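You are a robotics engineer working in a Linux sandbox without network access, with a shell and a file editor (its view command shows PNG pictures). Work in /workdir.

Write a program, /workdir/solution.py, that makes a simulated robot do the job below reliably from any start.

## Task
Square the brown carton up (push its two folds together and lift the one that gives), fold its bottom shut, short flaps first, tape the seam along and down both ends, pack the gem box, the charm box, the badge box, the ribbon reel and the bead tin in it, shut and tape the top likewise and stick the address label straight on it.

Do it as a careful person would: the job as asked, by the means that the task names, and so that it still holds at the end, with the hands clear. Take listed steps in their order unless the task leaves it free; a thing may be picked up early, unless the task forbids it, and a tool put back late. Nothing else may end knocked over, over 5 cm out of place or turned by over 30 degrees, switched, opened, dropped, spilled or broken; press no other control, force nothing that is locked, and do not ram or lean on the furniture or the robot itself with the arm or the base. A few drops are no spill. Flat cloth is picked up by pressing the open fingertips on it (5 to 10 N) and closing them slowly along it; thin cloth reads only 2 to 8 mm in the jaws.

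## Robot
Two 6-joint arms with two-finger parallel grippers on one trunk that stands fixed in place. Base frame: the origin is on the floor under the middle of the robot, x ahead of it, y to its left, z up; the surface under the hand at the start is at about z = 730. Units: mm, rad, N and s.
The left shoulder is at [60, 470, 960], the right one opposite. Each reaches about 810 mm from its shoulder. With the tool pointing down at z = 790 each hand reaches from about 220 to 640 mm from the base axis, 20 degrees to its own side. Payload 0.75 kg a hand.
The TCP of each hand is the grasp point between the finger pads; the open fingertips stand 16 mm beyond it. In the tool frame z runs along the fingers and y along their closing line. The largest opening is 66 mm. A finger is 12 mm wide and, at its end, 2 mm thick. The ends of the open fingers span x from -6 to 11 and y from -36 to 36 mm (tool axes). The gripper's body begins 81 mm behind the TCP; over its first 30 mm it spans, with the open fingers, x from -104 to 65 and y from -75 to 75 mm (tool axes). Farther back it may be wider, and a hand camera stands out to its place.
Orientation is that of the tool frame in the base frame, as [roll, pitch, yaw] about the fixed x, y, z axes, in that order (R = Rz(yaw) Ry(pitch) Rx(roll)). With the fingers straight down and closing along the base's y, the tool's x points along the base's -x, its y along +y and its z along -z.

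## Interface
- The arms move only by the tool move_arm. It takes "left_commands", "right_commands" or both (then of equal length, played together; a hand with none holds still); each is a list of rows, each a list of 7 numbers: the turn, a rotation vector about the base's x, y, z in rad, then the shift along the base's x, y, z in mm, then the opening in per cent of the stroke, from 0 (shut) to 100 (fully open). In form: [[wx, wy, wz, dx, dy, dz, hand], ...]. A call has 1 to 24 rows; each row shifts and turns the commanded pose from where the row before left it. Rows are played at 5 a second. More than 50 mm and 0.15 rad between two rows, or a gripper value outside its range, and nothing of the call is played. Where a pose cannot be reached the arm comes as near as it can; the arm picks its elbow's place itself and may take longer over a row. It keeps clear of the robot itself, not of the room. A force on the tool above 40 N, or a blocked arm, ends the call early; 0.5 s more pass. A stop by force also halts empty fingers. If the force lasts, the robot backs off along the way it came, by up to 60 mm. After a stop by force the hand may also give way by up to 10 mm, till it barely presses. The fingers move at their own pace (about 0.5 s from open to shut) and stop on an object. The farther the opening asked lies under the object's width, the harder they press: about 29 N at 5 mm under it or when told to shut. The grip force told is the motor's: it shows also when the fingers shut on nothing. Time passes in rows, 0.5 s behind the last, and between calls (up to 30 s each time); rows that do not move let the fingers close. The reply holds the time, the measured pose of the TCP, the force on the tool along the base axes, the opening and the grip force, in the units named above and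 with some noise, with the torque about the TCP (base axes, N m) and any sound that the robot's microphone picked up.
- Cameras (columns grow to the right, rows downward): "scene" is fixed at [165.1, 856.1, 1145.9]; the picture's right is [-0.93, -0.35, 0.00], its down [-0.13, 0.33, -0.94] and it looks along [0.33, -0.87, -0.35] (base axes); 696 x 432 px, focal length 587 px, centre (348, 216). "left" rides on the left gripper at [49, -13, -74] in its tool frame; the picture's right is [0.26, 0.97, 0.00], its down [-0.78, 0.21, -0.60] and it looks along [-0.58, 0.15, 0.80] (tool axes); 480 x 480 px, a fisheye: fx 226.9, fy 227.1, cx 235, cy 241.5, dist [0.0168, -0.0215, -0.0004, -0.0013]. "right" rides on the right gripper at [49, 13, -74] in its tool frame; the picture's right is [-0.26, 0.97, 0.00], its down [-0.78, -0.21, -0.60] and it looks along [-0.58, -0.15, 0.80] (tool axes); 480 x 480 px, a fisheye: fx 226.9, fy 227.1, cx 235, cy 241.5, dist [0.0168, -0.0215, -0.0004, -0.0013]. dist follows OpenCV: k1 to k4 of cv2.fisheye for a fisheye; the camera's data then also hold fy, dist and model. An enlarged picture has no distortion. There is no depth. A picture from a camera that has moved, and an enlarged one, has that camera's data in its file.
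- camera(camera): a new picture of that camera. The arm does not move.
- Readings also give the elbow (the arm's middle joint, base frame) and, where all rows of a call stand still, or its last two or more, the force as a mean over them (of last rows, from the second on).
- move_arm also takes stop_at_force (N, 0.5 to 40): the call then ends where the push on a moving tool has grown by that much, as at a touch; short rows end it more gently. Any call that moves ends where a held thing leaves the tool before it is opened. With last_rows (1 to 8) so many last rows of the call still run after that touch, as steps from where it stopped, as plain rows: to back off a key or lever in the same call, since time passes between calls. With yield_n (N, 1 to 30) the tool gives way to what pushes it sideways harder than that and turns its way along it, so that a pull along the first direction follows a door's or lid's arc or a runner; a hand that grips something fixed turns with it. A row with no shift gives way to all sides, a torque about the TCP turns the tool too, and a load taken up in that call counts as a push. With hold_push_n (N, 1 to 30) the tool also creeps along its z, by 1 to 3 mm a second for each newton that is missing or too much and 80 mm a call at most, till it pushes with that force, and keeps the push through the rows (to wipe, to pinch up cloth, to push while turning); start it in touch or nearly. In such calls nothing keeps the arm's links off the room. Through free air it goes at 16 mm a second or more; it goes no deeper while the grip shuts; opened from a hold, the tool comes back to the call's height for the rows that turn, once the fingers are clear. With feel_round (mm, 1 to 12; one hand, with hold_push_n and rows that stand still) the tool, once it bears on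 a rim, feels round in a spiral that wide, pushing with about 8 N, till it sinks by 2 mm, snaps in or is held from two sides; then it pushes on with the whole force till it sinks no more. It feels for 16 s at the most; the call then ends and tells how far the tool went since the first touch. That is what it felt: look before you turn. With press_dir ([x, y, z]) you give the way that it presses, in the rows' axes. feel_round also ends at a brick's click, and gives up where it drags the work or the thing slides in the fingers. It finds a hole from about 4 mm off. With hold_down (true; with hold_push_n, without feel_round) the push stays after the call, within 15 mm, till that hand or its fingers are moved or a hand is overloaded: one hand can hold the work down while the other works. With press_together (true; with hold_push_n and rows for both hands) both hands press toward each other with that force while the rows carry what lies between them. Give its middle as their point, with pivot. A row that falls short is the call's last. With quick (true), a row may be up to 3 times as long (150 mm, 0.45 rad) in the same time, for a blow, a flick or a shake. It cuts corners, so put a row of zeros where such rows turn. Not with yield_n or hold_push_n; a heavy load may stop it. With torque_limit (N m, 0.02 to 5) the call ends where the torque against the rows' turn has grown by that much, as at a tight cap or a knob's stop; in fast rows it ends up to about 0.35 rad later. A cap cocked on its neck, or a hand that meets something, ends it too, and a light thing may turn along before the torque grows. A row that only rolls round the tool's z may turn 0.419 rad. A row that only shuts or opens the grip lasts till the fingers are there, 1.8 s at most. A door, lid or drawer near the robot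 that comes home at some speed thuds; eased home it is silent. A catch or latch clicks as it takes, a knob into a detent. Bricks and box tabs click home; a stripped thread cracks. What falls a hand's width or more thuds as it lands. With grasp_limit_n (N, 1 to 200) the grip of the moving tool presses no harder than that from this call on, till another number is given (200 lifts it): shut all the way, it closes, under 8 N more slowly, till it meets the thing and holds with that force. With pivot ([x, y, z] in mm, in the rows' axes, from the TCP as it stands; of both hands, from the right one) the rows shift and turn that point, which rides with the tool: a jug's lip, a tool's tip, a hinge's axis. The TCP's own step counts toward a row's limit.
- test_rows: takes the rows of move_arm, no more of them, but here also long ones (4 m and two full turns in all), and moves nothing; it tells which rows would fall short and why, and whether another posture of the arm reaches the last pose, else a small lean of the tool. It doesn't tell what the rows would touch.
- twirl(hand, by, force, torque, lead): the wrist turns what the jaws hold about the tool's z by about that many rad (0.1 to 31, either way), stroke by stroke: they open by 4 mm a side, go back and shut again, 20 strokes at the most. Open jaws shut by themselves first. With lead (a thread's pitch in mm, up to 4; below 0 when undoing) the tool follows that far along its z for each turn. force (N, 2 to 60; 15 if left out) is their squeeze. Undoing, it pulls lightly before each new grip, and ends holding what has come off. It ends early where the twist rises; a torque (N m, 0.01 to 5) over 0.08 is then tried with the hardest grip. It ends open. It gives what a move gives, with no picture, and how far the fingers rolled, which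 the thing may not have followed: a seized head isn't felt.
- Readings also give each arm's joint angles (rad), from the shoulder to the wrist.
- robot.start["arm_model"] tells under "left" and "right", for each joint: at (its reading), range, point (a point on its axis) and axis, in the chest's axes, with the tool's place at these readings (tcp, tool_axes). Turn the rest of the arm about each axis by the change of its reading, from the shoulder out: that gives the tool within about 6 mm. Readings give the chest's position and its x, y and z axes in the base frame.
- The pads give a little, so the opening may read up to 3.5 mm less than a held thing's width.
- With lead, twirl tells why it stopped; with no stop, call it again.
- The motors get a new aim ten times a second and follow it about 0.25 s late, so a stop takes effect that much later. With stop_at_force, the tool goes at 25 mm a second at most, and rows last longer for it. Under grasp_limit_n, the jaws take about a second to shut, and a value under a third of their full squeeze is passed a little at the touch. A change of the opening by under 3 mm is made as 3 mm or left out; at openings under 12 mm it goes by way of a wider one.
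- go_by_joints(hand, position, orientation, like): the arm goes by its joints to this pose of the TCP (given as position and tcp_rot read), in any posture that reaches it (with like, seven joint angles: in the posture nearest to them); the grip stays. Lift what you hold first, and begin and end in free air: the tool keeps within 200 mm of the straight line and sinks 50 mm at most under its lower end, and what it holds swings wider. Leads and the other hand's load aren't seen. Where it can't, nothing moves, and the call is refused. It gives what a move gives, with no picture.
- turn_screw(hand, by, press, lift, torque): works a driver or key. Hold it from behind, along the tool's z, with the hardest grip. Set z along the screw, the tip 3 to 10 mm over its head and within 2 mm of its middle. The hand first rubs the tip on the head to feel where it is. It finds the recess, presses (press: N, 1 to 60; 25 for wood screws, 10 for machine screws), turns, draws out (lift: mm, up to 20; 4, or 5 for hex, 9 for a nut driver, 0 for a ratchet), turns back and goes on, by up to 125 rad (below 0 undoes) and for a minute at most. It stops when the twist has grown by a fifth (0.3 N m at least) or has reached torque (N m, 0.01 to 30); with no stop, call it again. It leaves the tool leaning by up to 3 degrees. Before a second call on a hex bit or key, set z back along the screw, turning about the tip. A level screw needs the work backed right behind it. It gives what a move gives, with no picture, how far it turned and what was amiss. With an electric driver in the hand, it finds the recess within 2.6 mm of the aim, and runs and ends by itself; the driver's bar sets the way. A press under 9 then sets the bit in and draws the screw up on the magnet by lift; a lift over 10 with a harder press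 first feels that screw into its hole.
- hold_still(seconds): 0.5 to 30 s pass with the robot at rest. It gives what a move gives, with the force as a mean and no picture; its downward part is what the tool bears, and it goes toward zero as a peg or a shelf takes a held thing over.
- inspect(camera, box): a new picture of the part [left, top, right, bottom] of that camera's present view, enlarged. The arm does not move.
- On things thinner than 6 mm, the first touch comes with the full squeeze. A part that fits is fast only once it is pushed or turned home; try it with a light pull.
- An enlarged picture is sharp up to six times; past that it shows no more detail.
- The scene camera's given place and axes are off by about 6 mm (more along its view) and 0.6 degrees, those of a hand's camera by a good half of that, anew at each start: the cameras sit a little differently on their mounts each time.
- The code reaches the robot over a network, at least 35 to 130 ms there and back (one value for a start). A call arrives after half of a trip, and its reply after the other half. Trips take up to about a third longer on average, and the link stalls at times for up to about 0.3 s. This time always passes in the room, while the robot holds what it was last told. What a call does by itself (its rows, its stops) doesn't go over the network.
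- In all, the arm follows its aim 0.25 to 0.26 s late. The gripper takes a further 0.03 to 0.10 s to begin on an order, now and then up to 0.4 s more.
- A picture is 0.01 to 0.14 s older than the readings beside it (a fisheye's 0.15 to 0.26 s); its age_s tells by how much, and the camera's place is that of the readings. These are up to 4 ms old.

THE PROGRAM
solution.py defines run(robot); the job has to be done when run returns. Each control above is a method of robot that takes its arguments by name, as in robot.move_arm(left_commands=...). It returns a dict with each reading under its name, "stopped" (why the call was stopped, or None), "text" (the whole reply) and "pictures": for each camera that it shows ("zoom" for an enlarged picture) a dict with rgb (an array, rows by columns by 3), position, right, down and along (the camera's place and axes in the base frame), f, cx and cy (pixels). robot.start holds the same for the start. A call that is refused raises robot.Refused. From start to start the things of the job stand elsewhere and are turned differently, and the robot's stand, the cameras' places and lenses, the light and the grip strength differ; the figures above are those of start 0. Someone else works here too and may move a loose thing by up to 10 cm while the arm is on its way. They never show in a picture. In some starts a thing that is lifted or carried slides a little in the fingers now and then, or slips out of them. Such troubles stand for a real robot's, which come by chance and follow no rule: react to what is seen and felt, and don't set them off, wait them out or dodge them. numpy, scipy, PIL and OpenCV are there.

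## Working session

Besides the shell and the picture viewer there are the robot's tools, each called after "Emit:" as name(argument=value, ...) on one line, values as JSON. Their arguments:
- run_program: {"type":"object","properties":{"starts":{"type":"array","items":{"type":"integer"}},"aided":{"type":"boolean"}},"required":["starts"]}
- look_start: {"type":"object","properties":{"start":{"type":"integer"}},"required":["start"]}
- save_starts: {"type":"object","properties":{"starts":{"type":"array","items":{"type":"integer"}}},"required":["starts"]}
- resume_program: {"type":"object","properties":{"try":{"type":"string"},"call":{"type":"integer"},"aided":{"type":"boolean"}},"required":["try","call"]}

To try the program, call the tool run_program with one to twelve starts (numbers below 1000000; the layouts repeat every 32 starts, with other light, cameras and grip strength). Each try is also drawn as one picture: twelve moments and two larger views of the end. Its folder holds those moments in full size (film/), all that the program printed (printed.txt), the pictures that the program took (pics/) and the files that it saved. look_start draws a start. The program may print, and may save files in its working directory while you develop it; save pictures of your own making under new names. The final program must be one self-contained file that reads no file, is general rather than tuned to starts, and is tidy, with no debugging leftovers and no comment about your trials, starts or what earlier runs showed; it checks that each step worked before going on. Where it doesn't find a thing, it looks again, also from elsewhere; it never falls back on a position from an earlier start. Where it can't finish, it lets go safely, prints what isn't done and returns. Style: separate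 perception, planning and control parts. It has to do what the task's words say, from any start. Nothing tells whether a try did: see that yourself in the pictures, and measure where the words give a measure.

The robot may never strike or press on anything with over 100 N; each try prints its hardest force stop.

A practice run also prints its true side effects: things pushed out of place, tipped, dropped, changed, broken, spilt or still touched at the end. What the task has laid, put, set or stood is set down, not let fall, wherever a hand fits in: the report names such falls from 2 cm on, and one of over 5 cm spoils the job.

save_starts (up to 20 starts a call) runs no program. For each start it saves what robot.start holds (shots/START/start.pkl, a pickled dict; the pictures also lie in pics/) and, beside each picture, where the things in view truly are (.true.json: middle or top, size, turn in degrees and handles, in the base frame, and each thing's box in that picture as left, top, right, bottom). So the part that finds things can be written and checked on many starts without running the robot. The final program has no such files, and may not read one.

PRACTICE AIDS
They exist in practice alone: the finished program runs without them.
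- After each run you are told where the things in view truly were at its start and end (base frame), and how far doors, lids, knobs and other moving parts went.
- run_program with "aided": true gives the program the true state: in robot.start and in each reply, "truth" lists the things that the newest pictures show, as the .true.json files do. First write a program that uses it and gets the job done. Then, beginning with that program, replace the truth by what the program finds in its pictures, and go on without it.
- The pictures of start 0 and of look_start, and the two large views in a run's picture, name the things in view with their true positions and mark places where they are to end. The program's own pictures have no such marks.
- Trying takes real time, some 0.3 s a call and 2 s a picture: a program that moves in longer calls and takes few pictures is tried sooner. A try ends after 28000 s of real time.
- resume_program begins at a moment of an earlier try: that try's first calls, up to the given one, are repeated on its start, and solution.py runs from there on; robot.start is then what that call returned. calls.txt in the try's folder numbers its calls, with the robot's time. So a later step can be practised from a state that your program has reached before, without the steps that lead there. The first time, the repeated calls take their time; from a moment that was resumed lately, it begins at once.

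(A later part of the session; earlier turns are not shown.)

```bash
cd /workdir/src; cat n_job.py
```

```text
# ---------------------------------------------------------------- the job
def both(make):
    return {side: make(side) for side in SIDE}


def along(K, *force):
    return K[:3, :3] @ force


def persist(crew, step, *args, sides=tuple(SIDE)):
    """Do a step; where it goes wrong, back off and begin it anew."""
    for tries_left in range(3, -1, -1):
        try:
            return step(crew, *args)
        except (Stuck, crew.robot.Refused) as trouble:
            print('%s; backing off' % trouble)
            note('     at', _trace(trouble))
            crew.back_off(sides)
            if not tries_left:
                raise


def drag_flat(crew, spot):
    """Slide the flat carton under the fingertips of both hands."""
    carton = crew.world.carton
    C = carton.T
    for side in SIDE:
        crew.fly(side, drag_pose(C, side, 60), drag_pose(C, side, 0), drag_pose(spot, side, 0))
    carton.expect(np.r_[spot[:2, 3], yaw_of(spot), carton.x[3:]])
    crew.move(**both(lambda s: drag_pose(C, s, 15)), grip=both(lambda s: 0))
    crew.move(**both(lambda s: drag_pose(C, s, -4)), step=6)
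    crew.move(**both(lambda s: drag_pose(spot, s, -4)), step=12, turn=0.05)
    crew.move(**both(lambda s: drag_pose(spot, s, 60)))
    for item in crew.world.items:
        if clearance(points_of(item.solids()), carton.solids()) < 3:
            crew.find(item, ('left', 280, 65))


def pin_ledge(crew, C):
    """Nudge the end of the upper layer with the left fingertips, and press them on the lower one; tells their pose."""
    level, up = crew.touch('left', ledge_pose(C @ shift(8, 0, 0), 4)) + 4 - 2 * BOARD, 3
    place = lambda inward, height: ledge_pose(C @ shift(inward, 0, 0), level + height)
    for inward in (5, 10, 15):
        crew.move([place(inward, 14), place(inward - 16, 14), place(inward - 16, up), place(inward - 12, up)], step=8)
        crew.settle('left')
        crew.move([place(inward - 1, up), place(inward, -1)], step=3)
        crew.move([place(inward, -1)] * 3, push={'left': along(C, 1, 0, -19)})
        height = crew.height('left', place(inward, 0))
        log('   ledge', level, inward, height, apply(inv(C) @ crew.arm['left'].at, (1.5, 0, 16)))
        if -1.8 < height < 2:
            return place(inward, 0)
        up -= 2 * np.sign(height)
    raise Stuck('the lower layer was not felt')


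def open_folds(crew):
    """Pin the lower layer, push the far fold toward the near one and lead it up and over till the creases give."""
    carton = crew.world.carton
    C, wall = carton.T, min(carton.wall, 58)
    crew.fly('right', above(fold_pose(C, wall, 32), 70), *(fold_pose(C, a) for a in (wall, 90, 132)))
    crew.fly('left', *ledge_way_out(C)[::-1], ledge_pose(C, 0))
    crew.move(ledge_way_out(C)[0], above(fold_pose(C, wall, 32), 20), grip={'left': 0, 'right': 40})
    crew.move(right=fold_pose(C, wall, 32), step=8)
    crew.settle('right')
    pin = pin_ledge(crew, C)
    carton.expect(*(np.r_[carton.x[:4], a, OPEN, 0] for a in (87, 70, 50, 25)))
    arc = lambda a, b, step: [fold_pose(C, w) for w in np.linspace(a, b, 2 + int(abs(b - a) / step))]
    crew.move(right=fold_pose(C, wall), step=4)
    crew.move(right=arc(wall, 134, 4))
    for _ in range(2):
        crew.move(right=arc(134, 58, 7) + arc(58, 134, 7), step=15)
        crew.wait(5)
    crew.move(right=arc(134, 58, 7), step=15)
    crew.move(above(pin, 8), fold_pose(C, 58, 10))
    crew.move(ledge_way_out(C), [above(fold_pose(C, 58, 60), height) for height in (20, 60)])


def square_carton(crew):
    for attempt in range(6):
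        carton = crew.find_carton()
        if carton.wall > 82 - 2 * attempt:
            return
        spot = squaring_spot(crew.world) if carton.wall < 10 and attempt != 3 else None
        if spot is None:
            open_folds(crew)
        else:
            drag_flat(crew, spot)
    raise Stuck('the carton does not stay square')


def carry_carton(crew, K, rise):
    """Take the carton by a flap and stand it with its middle at K; with things in it, it is only slid."""
    carton = crew.world.carton
    side, path = carrying(crew.world, K, 2 if crew.world.packed else 15, [s for s in SIDE if not crew.arm[s].holds])
    crew.rest(other(side))
    crew.fly(side, *path)
    crew.move(**{side: path[0]}, grip={side: 40})
    crew.move(**{side: path[1]}, step=15)
    crew.settle(side, within=2)
    crew.fingers(**{side: 0})
    if not 1 < crew.arm[side].width < 8:
        raise Stuck('the flap was missed')
    carton.expect(carton.standing(K, rise, carton.bends if carton.rise else OPEN))
    crew.move(**{side: path[2:-2]}, step=15, turn=0.08)
    crew.move(**{side: above(path[-2], -2)}, step=6)
    crew.fingers(**{side: 40})
    crew.move(**{side: path[-1]}, step=15)


def lead_carton(crew, way, end, rise):
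    """Take the carton between both hands and lead it along a way, after which its middle is at `end`."""
    carton, hands, middles = crew.world.carton, way.hands, way.middles
    squeeze = lambda K: both(lambda s: along(K @ CLAMP, -8 * SIDE[s], 0, 0))
    for side in SIDE:
        crew.fly(side, drawn_back(hands[side][0], 55), *hands[side])
    carton.expect(carton.standing(end, rise, carton.bends if rise == carton.rise else OPEN))
    crew.fingers(left=STROKE, right=STROKE)
    crew.move(**both(lambda s: drawn_back(hands[s][0], 15)), step=15)
    crew.settle(*SIDE, within=2)
    crew.move(**both(lambda s: hands[s][0]), step=5)
    crew.move(**both(lambda s: [hands[s][0]] * 3), push=squeeze(middles[0]))
    crew.move(**both(lambda s: above(hands[s][0], way.lift)), push=squeeze(middles[0]), step=5)
    for k in range(1, len(middles), 3):
        crew.move(**both(lambda s: [above(T, way.lift) for T in hands[s][k:k + 3]]), push=squeeze(middles[k + 2]), step=15, turn=0.08)
    crew.move(**both(lambda s: above(hands[s][-1], -2)), push=squeeze(middles[-1]), step=5)
    crew.move(**both(lambda s: [above(hands[s][-1], -2)] * 3))
    crew.move(**both(lambda s: above(drawn_back(hands[s][-1], 20), -10)), step=5)
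    crew.move(**both(lambda s: drawn_back(hands[s][-1], 55)), step=15)


def stand_at_best(crew, spots, margins, rise, enough=8, or_else=None):
    """Bring the carton to a spot that suits the next step, unless it stands at one. `or_else` asks for less."""
    carton = crew.find_carton()
    if carton.rise and min(margins(carton.K)) >= enough:
        return
    best, wanted = choose(spots, margins, 20)
    if wanted < enough and or_else:
        return stand_at_best(crew, spots, or_else, rise)
    note('spot', np.round([*best[:2, 3], yaw_of(best), *margins(best)]).astype(int))
    for _ in range(3):
        if carton.rise and min(margins(carton.K)) >= min(wanted - 8, enough):
            return
        if carton.bends[2:].max() < 25:
            carry_carton(crew, best, rise)
        else:
            note('slide')
            lead_carton(crew, sliding(crew.world, best), best, rise)
        crew.find_carton()
    if not carton.rise:
        raise Stuck('the carton does not stay up')


def stand_for_shutting(crew, rise, open_ends=True):
    margins = lambda K: shutting_margins(crew.world, K, rise, open_ends)
    stand_at_best(crew, shutting_spots(crew.world, rise), margins, rise, 8 if open_ends else -2)


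def fold_short_flaps(crew):
    """Lay both short flaps over and pinch them far in, so that they spring back no further than level."""
    carton = crew.world.carton
    K, again = carton.K, carton.bends[:2].min() > 45
    paths = both(lambda s: short_flap_path(K, s))
    for side in SIDE:
        crew.fly(side, *paths[side], end_pose(K, side, 15, -30), *short_flap_exit(K, side))
    carton.expect(carton.bent(85, 0, 0))
    crew.move(**both(lambda s: paths[s][:2]), grip=both(lambda s: STROKE))
    crew.move(**both(lambda s: paths[s][2:7]), step=8, push=both(lambda s: along(K, -3.5 * SIDE[s], 0, -2.5)))
    crew.move(**both(lambda s: paths[s][7:]), step=8, push=both(lambda s: along(K, -SIDE[s], 0, -4)))
    for across in (16, 6, -3):
        crew.move(**both(lambda s: end_pose(K, s, 14, -4, across)), step=5, push=both(lambda s: (0, 0, -4)))
        note('   short', *(crew.arm[s].lag @ K[:3, :3] for s in SIDE))
        if max(arm.lag[2] for arm in crew.arm.values()) < 7:
            break
        crew.move(**both(lambda s: end_pose(K, s, 14, 18, across - 9)), step=5)
    else:
        raise Stuck('a short flap catches on the walls')
    crew.move(**both(lambda s: end_pose(K, s, 12, -30)), step=8, push=both(lambda s: (0, 0, -2)))
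    for _ in range(3):
        with contextlib.suppress(Slipped):
            crew.fingers(**both(lambda s: carton.pinch))
            break
    crew.wait(0.5)
    widths = [crew.arm[s].width for s in SIDE]
    log('   pinch', widths)
    crew.fingers(left=STROKE, right=STROKE)
    crew.move(**both(lambda s: short_flap_exit(K, s)), step=20)
    carton.doubts = ()
    if max(widths) > 40 and not again:
        raise Stuck('a short flap does not go in')


def hold_down(crew, K):
    """Set the left hand's two fingertips on the two long flaps."""
    crew.move(hold_pose(K, 10), grip={'left': 50}, push={'left': (0, 0, -3)}, step=5)
    crew.move(hold_pose(K, -1), push={'left': (0, 0, -12)}, step=5)
    log('hold', crew.arm['left'].lag)
    if abs(crew.arm['left'].lag[2]) > 8:
        raise Stuck('the long flaps do not lie level')


def fold_long_flaps(crew):
    """Fold the long flaps one after the other; the left hand is left holding both down."""
    carton = crew.find_carton()
    K = carton.K
    if carton.bends[2:].min() > 75:
        crew.fly('left', hold_pose(K, 50), hold_pose(K, 0))
        return hold_down(crew, K)
    anvil = anvil_path(K) if carton.bends[3] < 25 else anvil_path(K)[:1] * 3
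    crew.fly('left', *anvil, far_flap_pose(K, 0, 25), hold_pose(K, 0))
    crew.fly('right', near_flap_pose(K, 0, 25, 60), near_flap_pose(K, 0, 15), near_flap_pose(K, 90, x=-25))
    carton.expect(carton.bent(90, 90, 90), carton.bent(85, 0, 50), carton.bent(85, 50, 50))
    crew.move(anvil[0], near_flap_pose(K, 0, 25, 60), grip={'left': 45, 'right': STROKE})
    crew.arm['left'].way_out = anvil[1::-1]
    crew.move(anvil[1:], [near_flap_pose(K, 0, 15), near_flap_pose(K, 0)])
    stages = [np.linspace(a, b, 5)[1:] for a, b in ((0, 20), (20, 45), (45, 70), (70, 90))]
    for bends in stages:
        b = bends[-1]
        crew.move([anvil[-1]] * 4, [near_flap_pose(K, bend) for bend in bends], step=8,
                  push={'left': along(K, 0, 6 * cs(b), 0), 'right': along(K, 0, -6 * cs(b), -6 * sn(b))})
        log('   near', crew.arm['right'].lag @ K[:3, :3])
        if crew.arm['right'].lag @ K[:3, 1] > 8:
            carton.pinch -= 4
            raise Stuck('a long flap catches on the short ones')
    pin = near_flap_pose(K, 90, up=-1)
    crew.move(right=pin, push={'right': (0, 0, -14)})
    log('   near', crew.arm['right'].lag @ K[:3, :3])
    crew.move([left_on_top(K, 150, -65, 50), left_on_top(K, 150, -110, 55)])
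    crew.arm['left'].way_out = None
    crew.move(far_flap_pose(K, 0, 25), grip={'left': 0})
    for bends in stages:
        b = bends[-1]
        crew.move([far_flap_pose(K, bend) for bend in bends], [pin] * 4, step=8,
                  push={'left': along(K, 0, 5 * cs(b), -5 * sn(b)), 'right': along(K, 0, -3 * cs(b), -14)})
    crew.move(far_flap_pose(K, 90, up=-1), push={'left': (0, 0, -16)})
    crew.move(right=near_flap_pose(K, 90, up=3), push={'right': (0, 0, -4)})
    crew.move(right=near_flap_pose(K, 90, up=3, x=-25), push={'right': (0, 0, -4)}, step=10)
    crew.move(right=near_flap_pose(K, 90, up=-1, x=-25), push={'right': (0, 0, -14)})
    crew.move(far_flap_pose(K, 90, up=10), push={'left': (0, 0, -3)})
    hold_down(crew, K)
    crew.move(right=near_flap_pose(K, 90, up=12, x=-25), step=5)
    crew.move(right=near_flap_pose(K, 90, 40, 100, x=-25))


def take_gun(crew):
    world, arm = crew.world, crew.arm['right']
    gun = world.gun
    crew.find(gun, ('right', 260, 65))
    path, aside, _ = gun_path(gun, world.solids(gun))
    log('gun aside', aside, _)
    crew.fly('right', *path)
    gun.missed_at += (aside,)
    crew.move(right=path[1:3], grip={'right': STROKE}, step=15)
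    if crew.update(gun, crew.look('right')) > 8:
        gun.missed_at = ()
        raise Stuck('the tape gun was moved')
    crew.move(right=path[3], step=15)
    crew.settle('right')
    crew.fingers(right=0)
    log('gun width', arm.width)
    gun.home = path[-1] if gun.home is None else gun.home
    if not 12 < arm.width < 26:
        raise Stuck('the handle was missed')
    gun.missed_at = ()
    crew.hold('right', gun, GUN_HELD, gun.home, 5.0)
    crew.move(right=above(path[-1], 200), step=15)


def tape_seam(crew):
    """Run the gun up the far end, along the seam and down the near end, while the left hand holds the carton."""
    world, carton = crew.world, crew.world.carton
    crew.update(carton, *(crew.look_at('right', carton.centre, 300, 45, turn) for turn in (-30, 30)))
    if carton.bends[2:].min() < 75:
        raise Stuck('a long flap has come up')
    persist(crew, take_gun, sides=('right',))
    K, arm = carton.K, crew.arm['right']
    crew.fly('right', *(roller_pose(K, GUN_HELD, *p, 12) for p in UP_FAR_END + ONTO_TOP + OFF_TOP + DOWN_NEAR_END + OFF_NEAR_END))
    held = crew.in_hand('right', world.gun, GUN_HELD)
    note('   gun', world.gun.match.share, apply(held, Gun.ROLLER) - apply(GUN_HELD, Gun.ROLLER))

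    def roll(path, force=(0, 0, 0), step=5):
        """Tells whether tape was heard to come off the roll."""
        crew.move(right=[roller_pose(K, held, *p, 12) for p in path], push={'right': along(K, *force)}, step=step)
        lag = apply(inv(K) @ arm.at @ held, Gun.ROLLER) - apply(inv(K) @ arm.goal @ held, Gun.ROLLER)
        log('   roll', path[-1], lag)
        if arm.width < 10 or np.linalg.norm(lag) > 35:
            raise Stuck('the tape gun has caught')
        _tg(K, held, path)
        return 'rip' in crew.reply['text']

    hold = crew.arm['left'].goal
    crew.move(hold, push={'left': (0, 0, -17)})
    roll(UP_FAR_END[:3], step=15)
    crew.settle('right')
    roll(UP_FAR_END[3:4], (7.5, 0, 0))
    roll(UP_FAR_END[4:], (7.5, 0, 0))
    roll(ONTO_TOP[:3], step=6)
    roll(ONTO_TOP[3:], (0, 0, -9), step=3)
    roll([(-45, 12, 22)], (0, 0, -9))
    crew.move(hold)
    crew.move([above(hold, 30), left_on_top(K, 150, -110, 65)], step=15, grip={'left': 0})
    for s in (0, 50, 100):
        roll([(s, 12, 26 + s / 10)], (0, 0, -9))
    crew.fly('left', side_hold_pose(K @ shift(0, -20, 0), 50), side_hold_pose(K, 0))
    crew.move(side_hold_pose(K, 15), step=15)
    crew.move(side_hold_pose(K, -1), push={'left': (0, 0, -15)}, step=5)
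    roll(OFF_TOP[:1], (0, 0, -9), step=3)
    roll(OFF_TOP[1:], step=4)
    s, z, lean = DOWN_NEAR_END[0]
    for higher in (0, 7, 14):
        if roll([(s, z + higher, lean)], (-8, 0, 0), step=2):
            break
    for stroke in (DOWN_NEAR_END[1:], DOWN_NEAR_END[1::-1]):
        roll(stroke, (-8, 0, 0))
    roll(OFF_TOP[-1:], step=8)
    roll(OFF_NEAR_END, step=10)
    crew.move(side_hold_pose(K, -1))
    crew.move([side_hold_pose(K, 30), drawn_back(side_hold_pose(K, 50), 60)], step=15)
    crew.rest('left')
    crew.put_back('right')
    world.gun.home, carton.sure = None, False


def taped(crew):
    """Look whether tape lies all along the seam and down both ends."""
    carton, views = crew.find_carton(), []
    K = carton.K
    for rise, more in ((40, 0), (55, 25)):
        for side in SIDE:
            end = apply(K, (SIDE[side] * LONG, 0, 20))
            turn = wrap(heading(SIDE[side] * K[:3, 0]) - heading(shoulder(side) - end))
            views.append(crew.look_at(side, end, 230, rise, np.clip(turn, -70 - more, 70 + more)))
        shown = tape_shown(views, K)
        note('   tape', ' '.join('%.0f' % (100 * s) if s < 0.12 else '?' if s > 90 else '+' for s in shown))
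        if np.isfinite(shown).all() and shown.min() > 0.04:
            break
    return shown.min() > 0.025


def shut_carton(crew, rise):
    """Fold the upper flaps, short ones first, and tape them."""
    if crew.find_carton().bends[2:].max() < 25:
        stand_for_shutting(crew, rise)
        fold_short_flaps(crew)
    for _ in range(3):
        stand_for_shutting(crew, rise, False)
        fold_long_flaps(crew)
        tape_seam(crew)
        if taped(crew):
            return
    print('Not done well: the tape does not show all along the seam and down both ends')


def turn_over(crew):
    world, carton = crew.world, crew.find_carton()
    if carton.rise == ON_BOTTOM:
        return
    way, least = turning_over(world)
    if least < -3:
        stand_for_shutting(crew, ON_FLAPS, False)
        way, least = turning_over(world)
    note('turn', way.middles[-1][:2, 3], least)
    lead_carton(crew, way, way.middles[-1] @ pose(rx(180)), ON_BOTTOM)
    if crew.find_carton().rise != ON_BOTTOM:
        raise Stuck('the carton has not turned over')


def take_item(crew, item):
    """Pick an item up with the left hand. The width of the grip shows how far askew it stays between the pads."""
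    world, arm = crew.world, crew.arm['left']
    way, (lean, skew, tilt), _ = picking(item, world.solids(item))
    crew.fly('left', *way)
    crew.move(way[:2], grip={'left': STROKE}, step=15)
    expected = item.T
    if crew.update(item, crew.look('left')) > 12 or abs(wrap(yaw_of(item.T) - yaw_of(expected), 180)) > 20:
        raise Stuck('the %s was moved' % item.name)
    item.x[2] = yaw_of(expected) + wrap(item.x[2] - yaw_of(expected), 180)
    way = [item.T @ inv(expected) @ T for T in way]
    crew.move(way[1], step=15)
    crew.settle('left')
    crew.move(way[2], step=8)
    crew.fingers(left=0)
    log('pick', item.name, _, lean, skew, tilt, arm.width, arm.lag)
    if not -5 < arm.width - item.width < 3.5 + abs(skew) / 4:
        raise Stuck('the %s was missed' % item.name)
    askew = 3 * max(arm.width - item.width + 2.5, 0)
    crew.hold('left', item, inv(item_grip(item, lean, np.clip(skew, -askew, askew), 0.7 * tilt)), way[2])
    item.taken = True
    crew.move(above(way[2], 50), step=12)


def put_in(crew, item):
    """Lower the held item to its berth, or onto what is in its way, and let go; tells whether it is seen in the carton."""
    world, carton, arm = crew.world, crew.world.carton, crew.arm['left']
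    packed = [s for earlier in world.packed for s in earlier.solids()]
    crew.fly('left', *lowering(carton, item, arm.held, packed))
    held = crew.in_hand('left', item, arm.held)
    log('   held', item.match.x, item.match.share)
    if crew.update(carton, crew.look_at('right', carton.centre, 380, 45, -10)) > 25:
        raise Stuck('the carton was moved')
    way = lowering(carton, item, held, packed)
    crew.move(way[0], step=15)
    way_out = arm.way_out = way[2::-1]
    crew.move(way[1:4], step=15)
    crew.settle('left')
    for stage in (way[4:5], way[5:]):
        crew.move(stage, step=8)
        log('   down', arm.lag)
        if arm.lag[2] > 10:
            crew.move(above(arm.goal, arm.lag[2] - 3), step=8)
            break
    crew.fingers(left=item.width + 8)
    crew.let_go('left', berth(carton.K, item))
    crew.move([above(arm.goal, way[2][2, 3] - arm.goal[2, 3]), *way_out[1:]], step=15)
    arm.way_out, view = None, crew.look('left')
    _in(item, view)
    return sighted(item, [view], world, False) or seen_inside(item, view, carton.K)


def pack_item(crew, item):
    world, carton = crew.world, crew.find_carton()
    if not (item.taken and seen_inside(item, crew.look_at('left', carton.centre, 320, 85), carton.K)):
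        crew.find(item, ('left', 200, 70))
        spots = packing_spots(world)
        stand_at_best(crew, spots, lambda K: packing_margins(world, K, item), ON_BOTTOM,
                      or_else=lambda K: packing_margins(world, K, item, False))
        crew.look_at('right', carton.centre, 380, 45, -10)
        take_item(crew, item)
        stand_at_best(crew, spots, lambda K: packing_margins(world, K), ON_BOTTOM, 2)
        if not put_in(crew, item):
            raise Stuck('the %s is not seen in the carton' % item.name)
    world.loose.remove(item)
    world.packed.append(item)


def pack(crew):
    for item in crew.world.items:
        if item not in crew.world.packed:
            persist(crew, pack_item, item)
    crew.world.carton.sure = False


def take_label(crew):
    """Pinch the end of the label that stands out from the feeder, and peel it off."""
    world, label = crew.world, crew.world.label
    crew.find(label, ('right', 220, 65, -30), ('right', 220, 50, 40))
    yaw, tilt, label.half = labelling(world)
    note('label', yaw, tilt, label.half)
    _, before, grip, peeled, clear = path = peeling_path(label, yaw, tilt)
    crew.fly('right', *path)
    crew.move(right=before, grip={'right': max(30, tilt - 5)})
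    crew.settle('right')
    crew.move(right=grip, step=8)
    crew.settle('right')
    crew.fingers(right=0)
    crew.hold('right', label, inv(label_grip(yaw)), grip)
    crew.move(right=peeled, step=5)
    crew.move(right=clear, step=15)


def draw_off(crew, lay):
    """Draw the open fingers off the laid label; where it clings to the lower one, peel that off more steeply."""
    for tilt in (30, 55, 70):
        crew.move(right=lay(0, 10, tilt), step=6, turn=0.08)
        crew.move(right=lay(30, 20, tilt), step=4)
        log('   drawn', tilt, crew.arm['right'].lag)
        if np.linalg.norm(crew.arm['right'].lag) < 12:
            return crew.move(right=lay(60, 80, tilt))
    raise Stuck('the label clings to the fingers')


def lay_label(crew):
    """Lay the label on the top, pin its free end and draw the fingers off the other; then press it down all along."""
    world, arm = crew.world, crew.arm['right']
    carton, label = world.carton, world.label
    lay = lambda back, up, tilt=30: dipped(label_place(carton.K, label.half) @ shift(-back, 0, up), tilt) @ inv(arm.held)
    crew.fly('right', lay(0, 110), lay(0, 8), lay(60, 80))
    crew.move(right=lay(0, 75), step=10)
    views = [crew.look_at('left', apply(label_place(carton.K, label.half), (20, 0, 30)), 260, 50, turn) for turn in (-20, 20)]
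    held = label_in_hand(label, views, arm.at, arm.held)
    note('   label', label.match.x, label.match.share)
    if held is None:
        crew.let_go('right')
        raise Stuck('the label is not in the fingers')
    arm.held = held
    with contextlib.suppress(Stuck):
        crew.update(carton, *views)
    dab = dabbing(world, label_place(carton.K, label.half), lay(0, 8))
    crew.move(right=lay(0, 70), step=10)
    crew.fly('left', dab(42, 90), dab(42, 0), dab(-48, 0))
    crew.settle('right', within=0.7)
    crew.move(right=lay(0, 8), step=5)
    log('laid', arm.lag)
    crew.move(dab(42, 15), grip={'left': 0})
    crew.settle('left', within=3)
    crew.move(dab(42, -1), push={'left': (0, 0, -18)}, step=5)
    crew.fingers(right=26)
    crew.let_go('right')
    label.laid = True
    draw_off(crew, lay)
    crew.rest('right')
    for x in np.linspace(50, -50, 7):
        crew.move(above(crew.arm['left'].goal, 12), step=6)
        crew.move([dab(x, 12), dab(x, 3)], step=10)
        crew.move([dab(x, -2)] * 2, push={'left': (0, 0, -10)})
    crew.move(dab(-50, 12), step=6)
    crew.move(dab(-50, 60), step=15)


def stick_label(crew):
    label, carton = crew.world.label, crew.find_carton()
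    if not label.laid:
        if not crew.arm['right'].holds:
            take_label(crew)
        lay_label(crew)
    carton.sure = False
    views = crew.find(carton, *CARTON_OUTLOOKS)
    seen = label_on_top(label, views, carton.K)
    note('   label on top', np.round(seen or 0, 1))
    if seen is None or abs(seen[2]) > 8:
        print('Not done well: the label does not lie straight on the top')


STEPS = (('looking the table over', Crew.survey), ('squaring the carton', square_carton),
         ('standing it bottom up', stand_for_shutting, ON_FLAPS), ('shutting and taping its bottom', shut_carton, ON_FLAPS),
         ('turning it over', turn_over), ('packing it', pack), ('shutting and taping its top', shut_carton, ON_BOTTOM),
         ('sticking the label on', stick_label))


def run(robot):
    crew = Crew(robot)
    for done, (_, *step) in enumerate(STEPS):
        try:
            persist(crew, *step)
        except Exception as trouble:
            print('Giving up (%s). Not done: %s' % (trouble, ', '.join(what for what, *_ in STEPS[done:])))
            break
    crew.clear_away()
```

```bash
cd /workdir/src; cat m_crew.py; cat g_route.py
```

```text
# ---------------------------------------------------------------- control: getting about and looking
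# where the camera stands, what it looks at, and its roll: for the left hand, and mirrored for the right
SURVEY = (((380, 370, 1080), (470, 360), 0), ((400, 530, 1060), (470, 540), 0), ((500, 330, 1060), (590, 330), 0),
          ((440, 120, 1010), (400, 0), -45), ((380, 90, 1080), (450, 30), 0), ((540, 70, 950), (650, -50), 75),
          ((220, 0, 1090), (600, 150), 45), ((270, 100, 1070), (750, 200), 105), ((240, 180, 1030), (600, -100), 15),
          ((230, 470, 1120), (450, 100), -45), ((530, 460, 950), (500, -50), 45), ((270, 490, 990), (550, 150), 30),
          ((230, 450, 1050), (550, 150), 90))
CARTON_OUTLOOKS = (('left', 340, 50, 20), ('right', 340, 50, -20))


class Crew(Rig):
    """The two arms among the things on the table."""

    def __init__(self, robot):
        super().__init__(robot)
        self.world = World()

    def obstacles(self, side, *without):
        mate = self.arm[other(side)]
        carried = [s.moved(mate.at @ mate.held) for s in mate.holds.own_solids()] if mate.holds else []
        return self.world.solids(*without) + [self.world.top, forearm(mate.side, mate.q + mate.offsets), *hand_solids(mate.at), *carried]

    def go(self, side, q, *without):
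        arm = self.arm[side]
        self.swing(side, route(side, arm.aim + arm.offsets, q, self.obstacles(side, *without), arm.points))

    def fly(self, side, *path):
        """Bring a hand to the beginning of a path, in a posture from which it can follow the rest."""
        arm = self.arm[side]
        q = best_posture(side, path, arm.aim + arm.offsets)[0]
        if q is None:
            raise Stuck('the %s hand cannot reach its place' % side)
        mate = self.arm[other(side)]
        if mate.idle and clearance(swept(path, arm.points), hand_solids(mate.at)) < 30:
            self.rest(mate.side)
        self.go(side, q)
        arm.idle, arm.way_out = False, None

    def rest(self, side):
        arm = self.arm[side]
        if np.abs(arm.aim + arm.offsets - REST)[:3].max() > 0.05:
            self.go(side, np.r_[REST[:3], arm.aim[3], 0.5 * np.sign(arm.aim[4]), arm.aim[5]])
        arm.idle = True

    def look(self, side):
        view = super().look(side)
        if self.arm[side].camera is not None:
            view.screens = [self.world.aisle] + hand_solids(self.arm[other(side)].at)
        return view

    def look_at(self, side, target, distance, rise, turn=0.0):
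        arm = self.arm[side]
        arm.grip = arm.grip if arm.holds else 100.0
        self.fly(side, outlook(side, target, distance, rise, turn, self.obstacles(side), arm.points))
        arm.idle = True
        return self.look(side)

    def survey(self):
        """Look the table over, learn from that how the arms and cameras truly stand, and find everything."""
        self.wait(1.0)
        self.go('left', REST)
        views = []
        for side in ('right', 'left'):
            mirror = vec(1, SIDE[side], 1)
            for eye, target, roll in SURVEY:
                self.go(side, joints_for(side, aimed(side, eye * mirror, (*target, 750) * mirror, roll * SIDE[side]), REST))
                views.append(self.look(side))
            self.go(side, REST)
        found, marks, rays = calibrate(views)
        if rays < 500:
            raise Stuck('the cameras see too little to be calibrated')
        for side, arm in self.arm.items():
            arm.offsets, arm.camera = found[side]
            arm.white = table_white([v for v in views if v.side == side])
        for v in views:
            self.arm[v.side].place(v)
        world = self.world
        world.table, world.edge, world.board = TABLE, table_edge(views), board_solid(marks)
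        missing = [thing for thing in world.loose if not sighted(thing, views, world)]
        for thing in missing:
            self.seek(thing)
        world.table = np.median([thing.x[3] for thing in world.loose])
        for thing in world.loose:
            thing.x[3] = (thing.x[3] + world.table) / 2

    def seek(self, thing):
        """Look for a thing all over the table, with the hands that are free."""
        views = []
        places = [(self.world.edge + x, y) for y in range(-540, 541, 180) for x in (110, 290)]
        for place in sorted([*places, thing.hint], key=lambda p: np.linalg.norm(np.subtract(p, thing.hint))):
            side = 'left' if place[1] >= 0 else 'right'
            if not self.arm[side].busy:
                views.append(self.look_at(side, vec(*place, TABLE), 330, 65))
                if sighted(thing, views[-4:], self.world):
                    return
        raise Stuck('the %s is nowhere to be seen' % thing.name)

    def find(self, thing, *outlooks):
        """Look at a thing from some outlooks (hand, distance, rise, turn) till it is seen where it was expected."""
        for _ in range(4):
            thing.x[3], expected = self.world.table, thing.centre
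            views = [self.look_at(side, expected, *outlook_) for side, *outlook_ in outlooks]
            if not sighted(thing, views, self.world):
                self.seek(thing)
            elif np.linalg.norm(thing.centre - expected) < 0.25 * thing.size:
                thing.doubts, thing.sure = (), True
                return views
        raise Stuck('the %s cannot be made out' % thing.name)

    def find_carton(self):
        """The carton, looked at anew unless nothing has happened to it since the last time."""
        carton = self.world.carton
        if not carton.sure:
            for arm in self.arm.values():
                arm.idle = not arm.busy
            self.find(carton, *((other(s) if self.arm[s].holds else s, *rest) for s, *rest in CARTON_OUTLOOKS))
        return carton

    def update(self, thing, *views):
        """Make sure that a thing is still about where it was; tells how far it has moved."""
        expected = thing.centre
        if not sighted(thing, views, self.world, False):
            raise Stuck('the %s is not where it was' % thing.name)
        return np.linalg.norm(thing.centre - expected)

    def hold(self, side, thing, held, taken_at, weight=0.0):
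        """Take note that a hand holds a thing, and of the pose in which it can put it back."""
        arm = self.arm[side]
        arm.holds, arm.held, arm.taken_at, arm.weight = thing, held, taken_at, weight
        arm.load, thing.in_hand = apply(held, points_of(thing.own_solids())), True

    def let_go(self, side, T=None):
        arm = self.arm[side]
        if T is not None:
            arm.holds.put(T)
        arm.holds.in_hand = False
        arm.holds, arm.load, arm.weight = None, np.zeros((0, 3)), 0.0

    def in_hand(self, side, thing, held):
        """See how a thing sits in a hand."""
        if self.arm[side].width < 10:
            raise Stuck('the %s has slipped out' % thing.name)
        held = seen_in_hand(thing, super().look(side), held)
        if held is None:
            raise Stuck('the %s sits askew in the fingers' % thing.name)
        return held

    def put_back(self, side):
        arm = self.arm[side]
        place = arm.taken_at
        self.fly(side, above(place, 120), place)
        self.move(**{side: above(place, 2)}, step=15)
        self.fingers(**{side: STROKE})
        self.let_go(side)
        self.move(**{side: [drawn_back(above(place, 2), 20), above(drawn_back(place, 20), 80)]}, step=15)

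    def back_off(self, sides):
        """Take some hands off the work, with what they hold put back."""
        self.world.carton.sure = False
        with contextlib.suppress(Stuck):
            self.move(**{side: self.arm[side].at for side in sides}, step=10)
        for side in sides:
            arm = self.arm[side]
            if arm.holds is self.world.label:
                return
            if arm.holds and arm.width < 10:
                self.let_go(side)
            if not arm.holds:
                with contextlib.suppress(Stuck):
                    self.fingers(**{side: min(arm.width + 15, STROKE)})
        for side in sides:
            arm = self.arm[side]
            if not arm.idle:
                ways = arm.way_out, above(drawn_back(arm.goal, 40), 70), above(arm.goal, 40), drawn_back(arm.goal, 60)
                for way_out in (way for way in ways if way is not None):
                    with contextlib.suppress(Stuck):
                        self.move(**{side: way_out}, step=15)
                        break
        for side in sorted(sides, key=lambda s: self.arm[s].busy):
            with contextlib.suppress(Stuck, self.robot.Refused):
                if self.arm[side].holds:
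                    self.put_back(side)
                self.rest(side)

    def clear_away(self):
        """Leave both hands empty and away from the work."""
        for side, arm in self.arm.items():
            with contextlib.suppress(Stuck, self.robot.Refused):
                if arm.holds:
                    self.put_back(side)
                self.rest(side)

    def height(self, side, T):
        """How much higher the fingertips are than in the pose T."""
        tips = np.vstack(finger_points(self.arm[side].width))
        return apply(self.arm[side].at, tips)[:, 2].min() - apply(T, tips)[:, 2].min()

    def touch(self, side, T):
        """Set the fingertips down on what lies under the pose T; tells how much higher than there it is."""
        self.move(**{side: above(T, 12)})
        self.move(**{side: above(T, 9)})
        self.settle(side)
        self.move(**{side: above(T, -3)}, step=3)
        return self.height(side, T)


# ---------------------------------------------------------------- planning: ways through the room
class Stuck(Exception):
    """A step cannot be carried out."""


class Slipped(Stuck):
    """Something has left the fingers."""


REST = vec(0.1, -0.45, 2.05, 0.0, 1.2, 0.0)


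def clearance(points, solids):
    return min((s.distance(points).min() for s in solids), default=999.0)


def arm_points(side, q, load):
    T, joints, _ = chain(side, q)
    under_forearm = np.linspace(joints[3], joints[2], 5) - 30 * UP
    return np.vstack([apply(T, load), under_forearm])


def hand_solids(T):
    return [block((-28, 26), (-62, 62), (-73, 16), T), block((-116, 63), (-76, 76), (-137, -70), T),
            block((-45, 45), (-45, 45), (-250, -137), T)]


def forearm(side, q):
    elbow, wrist = chain(side, q)[1][2:4]
    return block((-30, 30), (-30, 30), (0, FORE), pose(frame(wrist - elbow, np.cross(UP, wrist - elbow)), elbow))


def raised(side, q, by):
    T = chain(side, q)[0]
    back = unit((shoulder(side) - T[:3, 3]) * (1, 1, 0))
    higher = joints_for(side, shift(by * (UP + 0.5 * back)) @ T, q)
    if higher is None or room(higher) < 0.03 or np.abs(higher - q).max() > 0.9:
        return q - vec(0, by / 450, 0, 0, 0, 0)
    return higher


def route(side, q0, q1, solids, load):
    """Postures by which an arm gets from q0 to q1 with its hand, and what it holds, clear of some solids."""
    free = lambda q: clearance(arm_points(side, q, load), solids)
    ends = free(q0), free(q1)
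    wanted = np.clip(min(ends) - 3, 0, 20)
    ups = [(raised(side, q0, h), raised(side, q1, h)) for h in (70.0, 160.0)]
    ways = [[]] + [way for a, b in ups for way in ([a], [b], [a, b])]
    a, b = ups[1]
    for bend in (REST[4], 0.3):
        home = [np.r_[REST[:3], q[3], bend * np.sign(q[4]), q[5]] for q in (q0, q1)]
        ways += [[a, *home, b], [a, (a + home[0]) / 2, (b + home[1]) / 2, b]]
    tried = []
    for way in ways:
        stops = [q0, *way, q1]
        room_left = np.array([free(q) for a, b in zip(stops, stops[1:]) for q in np.linspace(a, b, 2 + int(np.abs(b - a).max() / 0.1))])
        if room_left.min() >= wanted:
            return stops[1:]
        tried.append(((np.maximum(wanted - room_left, 0) ** 2).sum(), room_left.min(), stops[1:]))
    _, least, stops = min(tried, key=lambda t: t[0])
    if least < min(0.0, *ends) - 7:
        raise Stuck('no clear way for the %s hand' % side)
    return stops


def choose(options, margins, enough):
    """The first option whose margins are all enough, or else the one that lacks least; also its least margin."""
    best, chosen = np.inf, None
    for option in options:
        lack, least = 0.0, np.inf
        for m in margins(option):
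            lack, least = lack + max(enough - m, 0) ** 3, min(least, m)
            if lack >= best:
                break
        else:
            best, chosen = lack, (option, least)
            if not lack:
                break
    return chosen


def swept(poses, points=hand_points()):
    return np.vstack([apply(T, points) for T in poses])


def margin(side, poses, solids=(), points=hand_points()):
    """How well a hand can follow a path, in mm: its clearance, with 150 mm for each rad that its joints have left."""
    joints = 150 * best_posture(side, poses)[1]
    return joints if joints < -50 else min(joints, clearance(swept(poses, points), solids))


def by_cost(*choices):
    """All combinations from some lists of (value, cost), the cheapest first."""
    combined = sorted(itertools.product(*choices), key=lambda c: sum(cost for _, cost in c))
    return [tuple(value for value, _ in c) for c in combined]


def around(middle, reach, step, cost=1.0):
    """Values round a middle, each with a cost that grows with its distance from there."""
    return [(middle + d, cost * (d / reach) ** 2) for d in np.arange(-reach, reach + 1e-6, step)]


def aimed(side, eye, target, roll, dip=0.0):
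    """The tool pose whose camera stands at `eye` and has `target` in the free part of its picture."""
    z = unit(np.asarray(target, float) - eye)
    out = unit((np.asarray(eye) - shoulder(side)) * (1, 1, 0))
    return tip_at(frame(z, np.cross(UP, out)) @ rz(roll) @ ry(dip), eye, (49, -13 * SIDE[side], -74))


def outlook(side, target, distance, rise, turn, solids, load):
    """A tool pose to look at a target from: about `rise` degrees above it, `turn` degrees round from the shoulder."""
    home = heading(shoulder(side) - target)

    def pose_for(turn, rise, distance, roll):
        eye = target + distance * rz(home + turn) @ vec(cs(rise), 0, sn(rise))
        return aimed(side, eye, target, roll, 12)

    options = by_cost(around(turn, 60, 20, 2), around(rise, 24, 12), around(distance, 50, 50), around(0, 60, 30))
    return pose_for(*choose(options, lambda o: [margin(side, [pose_for(*o)], solids, load)], 25)[0])
```

```bash
cd /workdir/src; cat k_ctl.py; grep -n "board_solid" -A22 e_see.py | head -60; grep -n "class Gun" -A40 b_shapes.py; grep -n "class World" -A30 b_shapes.py
```

```text
# ---------------------------------------------------------------- control
STIFFNESS = vec(60, 300, 250, 40, 50, 10)
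FRICTION_PLAY = vec(4, 12, 6, 2.5, 2.5, 4.5) * 1e-3


def floats(*parts):
    return [float(x) for part in parts for x in np.ravel(part)]


class Arm:
    """One arm: how its readings err, where it is to be, and what it was last told (exactly so if `in_step`)."""
    idle, holds, in_step, way_out = True, None, False, None

    def __init__(self, side, rig):
        self.side, self.rig = side, rig
        self.offsets, self.camera, self.white = np.zeros(6), None, None
        self.grip = 100.0
        self.load, self.weight = np.zeros((0, 3)), 0.0
        self.bias = np.zeros(6)
        self.assume(self.read)

    @property
    def read(self):
        r = self.rig.reply
        return pose(Rotation.from_euler('xyz', r[self.side + '_tcp_rot']).as_matrix(), r[self.side + '_position'])

    @property
    def q(self):
        told = np.delete(self.rig.reply[self.side + '_joint angles'], 2)
        q = joints_for(self.side, self.read, told)
        return told if q is None or np.abs(q - told).max() > 0.03 else q

    @property
    def at(self):
        """Where the tool truly is."""
        return chain(self.side, self.q + self.offsets)[0]

    @property
    def goal(self):
        return chain(self.side, self.aim + self.offsets)[0]

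    @property
    def lag(self):
        return self.at[:3, 3] - self.goal[:3, 3]

    @property
    def width(self):
        return self.rig.reply[self.side + '_width']

    @property
    def busy(self):
        return self.holds is not None or self.push.any()

    @property
    def points(self):
        """Points on the hand and on what it holds, in the tool's axes."""
        return np.vstack([hand_points(self.width), self.load])

    def place(self, view):
        """Put a view of this arm's camera where that camera truly was."""
        view.tool, view.on_tool, view.white = chain(self.side, view.q + self.offsets)[0], self.camera, self.white
        view.T = view.tool @ self.camera

    def assume(self, commanded):
        """Start anew from the measured posture, with this as the pose last commanded."""
        self.aim = self.q
        self.commanded = commanded
        sent = joints_for(self.side, commanded, self.aim)
        self.sent = self.aim if sent is None else sent
        self.way, self.push = np.zeros(6), np.zeros(3)

    def give(self, q, force):
        """How far the soft joints must be told ahead to bear the arm's weight and to push with a force."""
        T, pts, axes = chain(self.side, q)
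        torque = np.einsum('ij,ij->i', axes, np.cross((T[:3, 3] - pts) / 1000, force + self.weight * UP))
        out = np.cross(axes[1], UP) / 1000
        hand = pts[3] + 0.3 * (T[:3, 3] - pts[3])
        return torque / STIFFNESS - vec(0, 0.04 * (hand - pts[1]) @ out, 0.03 * (hand - pts[2]) @ out, 0, 0, 0)

    def order(self, q, force):
        """The joint angles to command so that the readings come to q."""
        self.way = np.clip(self.way + (q - self.aim) / 0.002, -1, 1)
        self.aim, self.push = q, force
        return q + self.bias + self.way * FRICTION_PLAY + self.give(q, force)


class Rig:
    """Moves the arms in true poses and takes pictures."""

    def __init__(self, robot):
        self.robot, self.reply = robot, robot.start
        self.arm = {s: Arm(s, self) for s in SIDE}

    def _play(self, orders):
        """Command lists of joint angles."""
        poses = {s: [self.arm[s].commanded] for s in orders}
        for row in zip(*orders.values()):
            ends = {s: chain(s, q)[0] for s, q in zip(orders, row)}
            n = max(1, *(math.ceil(max(d / 49, a / 0.145)) for d, a in (gap(poses[s][-1], ends[s]) for s in orders)))
            for s in orders:
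                poses[s] += [blend(poses[s][-1], ends[s], (i + 1) / n) for i in range(n)]
        for first in range(0, len(next(iter(poses.values()))) - 1, 24):
            part = {s: p[first:first + 25] for s, p in poses.items()}
            rows = {s + '_commands': [floats(rotvec(B[:3, :3] @ A[:3, :3].T), B[:3, 3] - A[:3, 3], self.arm[s].grip)
                                      for A, B in zip(p, p[1:])] for s, p in part.items()}
            self.reply = self.robot.move_arm(**rows)
            text = self.reply['text']
            short = [max(float(d), 50 * float(a)) for d, a in re.findall(r'short by ([\d.]+) mm and ([\d.]+) rad', text)]
            if self.reply['stopped'] or ('out of reach' in text and max(short, default=99) > 7):
                self._broke_off(part)
                raise Slipped('the grip was lost') if 'left the tool' in text else Stuck('a move ended early')
            for s in orders:
                self.arm[s].commanded = part[s][-1]
                self.arm[s].in_step &= not short
        for s in orders:
            self.arm[s].sent = orders[s][-1]

    def _broke_off(self, part):
        for s, arm in self.arm.items():
            arm.in_step = False
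            if 'measured one' in self.reply['text']:
                arm.assume(arm.read)
            elif s in part:
                passed = between(part[s][:1] + part[s], 2.0, 0.01)
                arm.assume(min(passed, key=lambda T: np.dot(gap(T, arm.read), (1, 30))))

    def move(self, left=None, right=None, grip=None, push=None, step=35.0, turn=0.11):
        """Lead the tools along straight lines through poses; at the end they push with the forces given."""
        paths = {s: p if isinstance(p, list) else [p] for s, p in zip(SIDE, (left, right)) if p is not None}
        dense = {s: [self.arm[s].goal] for s in paths}
        for ends in zip(*paths.values()):
            starts = [p[-1] for p in dense.values()]
            n = max(1, *(math.ceil(max(d / step, a / turn)) for d, a in map(gap, starts, ends)))
            for s, A, B in zip(paths, starts, ends):
                dense[s] += [blend(A, B, (i + 1) / n) for i in range(n)]
        postures_ = {}
        for s in paths:
            arm = self.arm[s]
            postures_[s], least = follow(s, dense[s][1:], arm.aim + arm.offsets)
            if least < -0.15:
                raise Stuck('the %s hand cannot reach its place' % s)
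        orders = {}
        for s, qs in postures_.items():
            arm = self.arm[s]
            forces = np.linspace(arm.push, np.array((push or {}).get(s, (0, 0, 0)), float), len(qs) + 1)[1:]
            orders[s] = [arm.order(q - arm.offsets, f) for q, f in zip(qs, forces)]
        for s, opening in (grip or {}).items():
            self.arm[s].grip = 100 * min(opening / STROKE, 1.0)
        self._play(orders)

    def settle(self, *sides, within=1.0):
        """Make up for what the tools still lack of their goals, in free air."""
        for _ in range(3):
            orders = {}
            for s in sides:
                arm = self.arm[s]
                d, a = gap(arm.at, arm.goal)
                if d > within or a > 0.012 * within:
                    lack = arm.aim - arm.q
                    arm.bias = arm.sent - arm.q - arm.way * FRICTION_PLAY - arm.give(arm.aim, arm.push)
                    arm.way = np.where(np.abs(lack) > 0.001, np.sign(lack), arm.way)
                    orders[s] = [arm.order(arm.aim, arm.push)] * 2
            if not orders:
                return
            self._play(orders)
        for s in sides:
            log('      unsettled', s, self.arm[s].lag, self.arm[s].bias * 1000)
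            if np.linalg.norm(self.arm[s].lag) > 8:
                self.arm[s].bias = np.zeros(6)
                raise Stuck('the %s hand meets something' % s)

    def fingers(self, **openings):
        for s, opening in openings.items():
            self.arm[s].grip = 100 * min(opening / STROKE, 1.0)
        self._play({s: [self.arm[s].sent] * 3 for s in openings})

    def wait(self, seconds):
        self.reply = self.robot.hold_still(seconds=seconds)

    def jump(self, side, q):
        """Go to a posture close by with the robot's own joint move, which can pass a straight wrist."""
        arm = self.arm[side]
        sent = q + arm.give(q, np.zeros(3))
        T = chain(side, sent)[0]
        self.reply = self.robot.go_by_joints(
            hand=side, position=floats(T[:3, 3]), like=floats(np.insert(sent, 2, 0)),
            orientation=floats(Rotation.from_matrix(T[:3, :3]).as_euler('xyz')))
        arm.assume(T)
        arm.aim, arm.sent, arm.in_step = q, sent, True

    def swing(self, side, stops, pace=1.0):
        """Turn the joints evenly from one true posture to the next."""
        arm, orders = self.arm[side], []
        arm.bias = np.zeros(6)
        if not arm.in_step:
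            with contextlib.suppress(self.robot.Refused):
                self.jump(side, arm.aim)

        def leg(b):
            a = arm.aim
            fine = [chain(side, q)[0] for q in np.linspace(a, b, 11)]
            n = max(np.abs(b - a).max() / 0.2, *(10 * max(d / 44, w / 0.135) for d, w in map(gap, fine, fine[1:])))
            return [arm.order(q, np.zeros(3)) for q in np.linspace(a, b, math.ceil(n / pace + 1e-6) + 1)[1:]]

        for q in stops:
            q = q - arm.offsets
            if q[4] * arm.aim[4] < 0:
                before, after = (arm.aim + q) / 2, (arm.aim + q) / 2
                before[4], after[4] = 0.3 * np.sign(arm.aim[4]), 0.3 * np.sign(q[4])
                self._play({side: orders + leg(before)})
                self.jump(side, after)
                orders = []
            orders += leg(q)
        self._play({side: orders})
        if np.abs(arm.q - arm.aim).max() > 0.8:
            arm.assume(arm.commanded)
            raise Stuck('the %s arm took another posture' % side)

    def look(self, side):
        arm = self.arm[side]
        self.wait(0.5)
        view = View(self.robot.camera(camera=side)['pictures'][side])
        view.side, view.q, view.opening, view.on_tool = side, arm.q, arm.width, inv(arm.read) @ view.T
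        if arm.camera is not None:
            arm.place(view)
        return view
40:def board_solid(marks):
41-    """The leaning instruction board, from the marks that were seen on it."""
42-    marks = marks[(marks[:, 0] > 560) & (marks[:, 0] < 950) & (np.abs(marks[:, 2] - TABLE - 160) < 75)]
43-    if len(marks) < 30:
44-        return block((0, 300), (-500, 500), (-50, 400), pose(ry(30), (600, 0, TABLE)))
45-    foot = np.median(marks[:, 0] - math.tan(math.radians(30)) * (marks[:, 2] - TABLE))
46-    y0, y1 = np.percentile(marks[:, 1], (3, 97))
47-    return block((-3, 300), (y0 - 60, y1 + 60), (-50, 400), pose(ry(30), (foot, 0, TABLE)))
48-
49-
50-def outline(view, solids, step):
51-    """Where a body stands out from what is behind it: for each such point of an edge its solid's number,
52-    its place in that solid's axes, and the outward normal in the picture."""
53-    edges = [s.edges(step) for s in solids]
54-    k = np.repeat(np.arange(len(solids)), [len(p) for p, _ in edges])
55-    own = np.vstack([p for p, _ in edges])
56-    pts = np.vstack([apply(s.T, p) for s, (p, _) in zip(solids, edges)])
57-    rays = pts - view.eye
58-    aside = np.cross(rays, np.vstack([d @ s.T[:3, :3].T for s, (_, d) in zip(solids, edges)]))
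59-    aside *= (np.linalg.norm(rays, axis=1) / view.f[0] / (np.linalg.norm(aside, axis=1) + 1e-9))[:, None]
60-    tests = rays + vec(-0.3, 0.3, -3, 3)[:, None, None] * aside
61-    hit = np.isfinite(np.min([s.entry(view.eye, tests) for s in solids], 0))
62-    out = np.where(hit[0], 1, -1)
182:class Gun(Thing):
183-    """The tape gun. Its axes lie in its middle, with x toward its head and z along the axis of its roll."""
184-    name, colour, hub, shares = 'tape gun', 'orange', vec(35.5, 9.5, 53), (0.6, 0.35)
185-    home, missed_at = None, ()
186-    MIDDLE, ROLL, ROLLER = shift(0, 0, 29), shift(35.5, 9.5, 0), vec(141.5, -50.5, 0)
187-    BODY = [drum(56, (-29, 29), ROLL), block((-154, 0), (-29, -6), (-15, 15)), block((70, 154), (-63, -5), (-29, 29))]
188-
189-    def parts_at(self, G):
190-        return {'red': [drum(37.5, (23.8, 24), G @ self.ROLL), block((-153, -23), (-27, -8), (-12, 12), G)]}
191-
192-    def parts(self, x):
193-        return self.parts_at(on_table(*x) @ self.MIDDLE)
194-
195-    def own_solids(self):
196-        return self.BODY
197-
198-    def solids(self):
199-        return [s.moved(self.T @ self.MIDDLE) for s in self.BODY]
200-
201-
202-class Label(Thing):
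203-    """The address label on its feeder, with x along its length. It is held at the place HELD of that axis."""
204-    name, colour, hub, size, shares = 'address label', 'white', vec(0, 0, 75), 90, (0.65, 0.65)
205-    HALF, HELD = vec(57, 38), -40.0
206-    half, laid = 1, False
207-
208-    def parts_at(self, L):
209-        return {'white': [block(*np.outer(self.HALF, (-1, 1)), (-0.2, 0), L)]}
210-
211-    def parts(self, x):
212-        return self.parts_at(on_table(*x) @ shift(self.hub))
213-
214-    def drooping(self, L, droop):
215-        """Its free part, bent down by so many degrees in all."""
216-        piece, T, solids = (self.HALF[0] - self.HELD) / 3, L @ shift(self.HELD, 0, 0), []
217-        for share in (0.5, 0.35, 0.15):
218-            T = T @ pose(ry(share * droop))
219-            solids.append(block((0, piece), self.HALF[1] * vec(-1, 1), (-0.2, 0), T))
220-            T = T @ shift(piece, 0, 0)
221-        return solids
222-
282:class World:
283-    """What is known of the table and the things on it."""
284-
285-    def __init__(self):
286-        self.carton, self.gun, self.label = Carton(), Gun(), Label()
287-        self.items = [Item('gem box', 'purple', 50, 28, length=100), Item('badge box', 'teal', 45, 25, length=75),
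288-                      Item('ribbon reel', 'red', 52, 28, disc=21), Item('bead tin', 'yellow', 54, 26, disc=22.5),
289-                      Item('charm box', 'pink', 50, 30, length=60)]
290-        self.loose = [self.carton, self.gun, *self.items, self.label]
291-        self.packed = []
292-        self.table, self.edge = TABLE + 80, 200.0
293-        self.board = block((0, 400), (-500, 500), (-100, 500), pose(ry(27), (600, 0, TABLE)))
294-
295-    @property
296-    def top(self):
297-        return block((self.edge, 1200), (-900, 900), (0, self.table))
298-
299-    @property
300-    def aisle(self):
301-        """Where the floor shows in front of the table."""
302-        return block((-900, self.edge + 10), (-2000, 2000), (self.table - 1, self.table))
303-
304-    def solids(self, *without):
305-        """All that stands on or by the table, but for some things."""
306-        things = [t for t in self.loose if t.x is not None and not t.in_hand and t not in without]
307-        return [*ROBOT_BODY, self.board] + [s for t in things for s in t.solids()]
```

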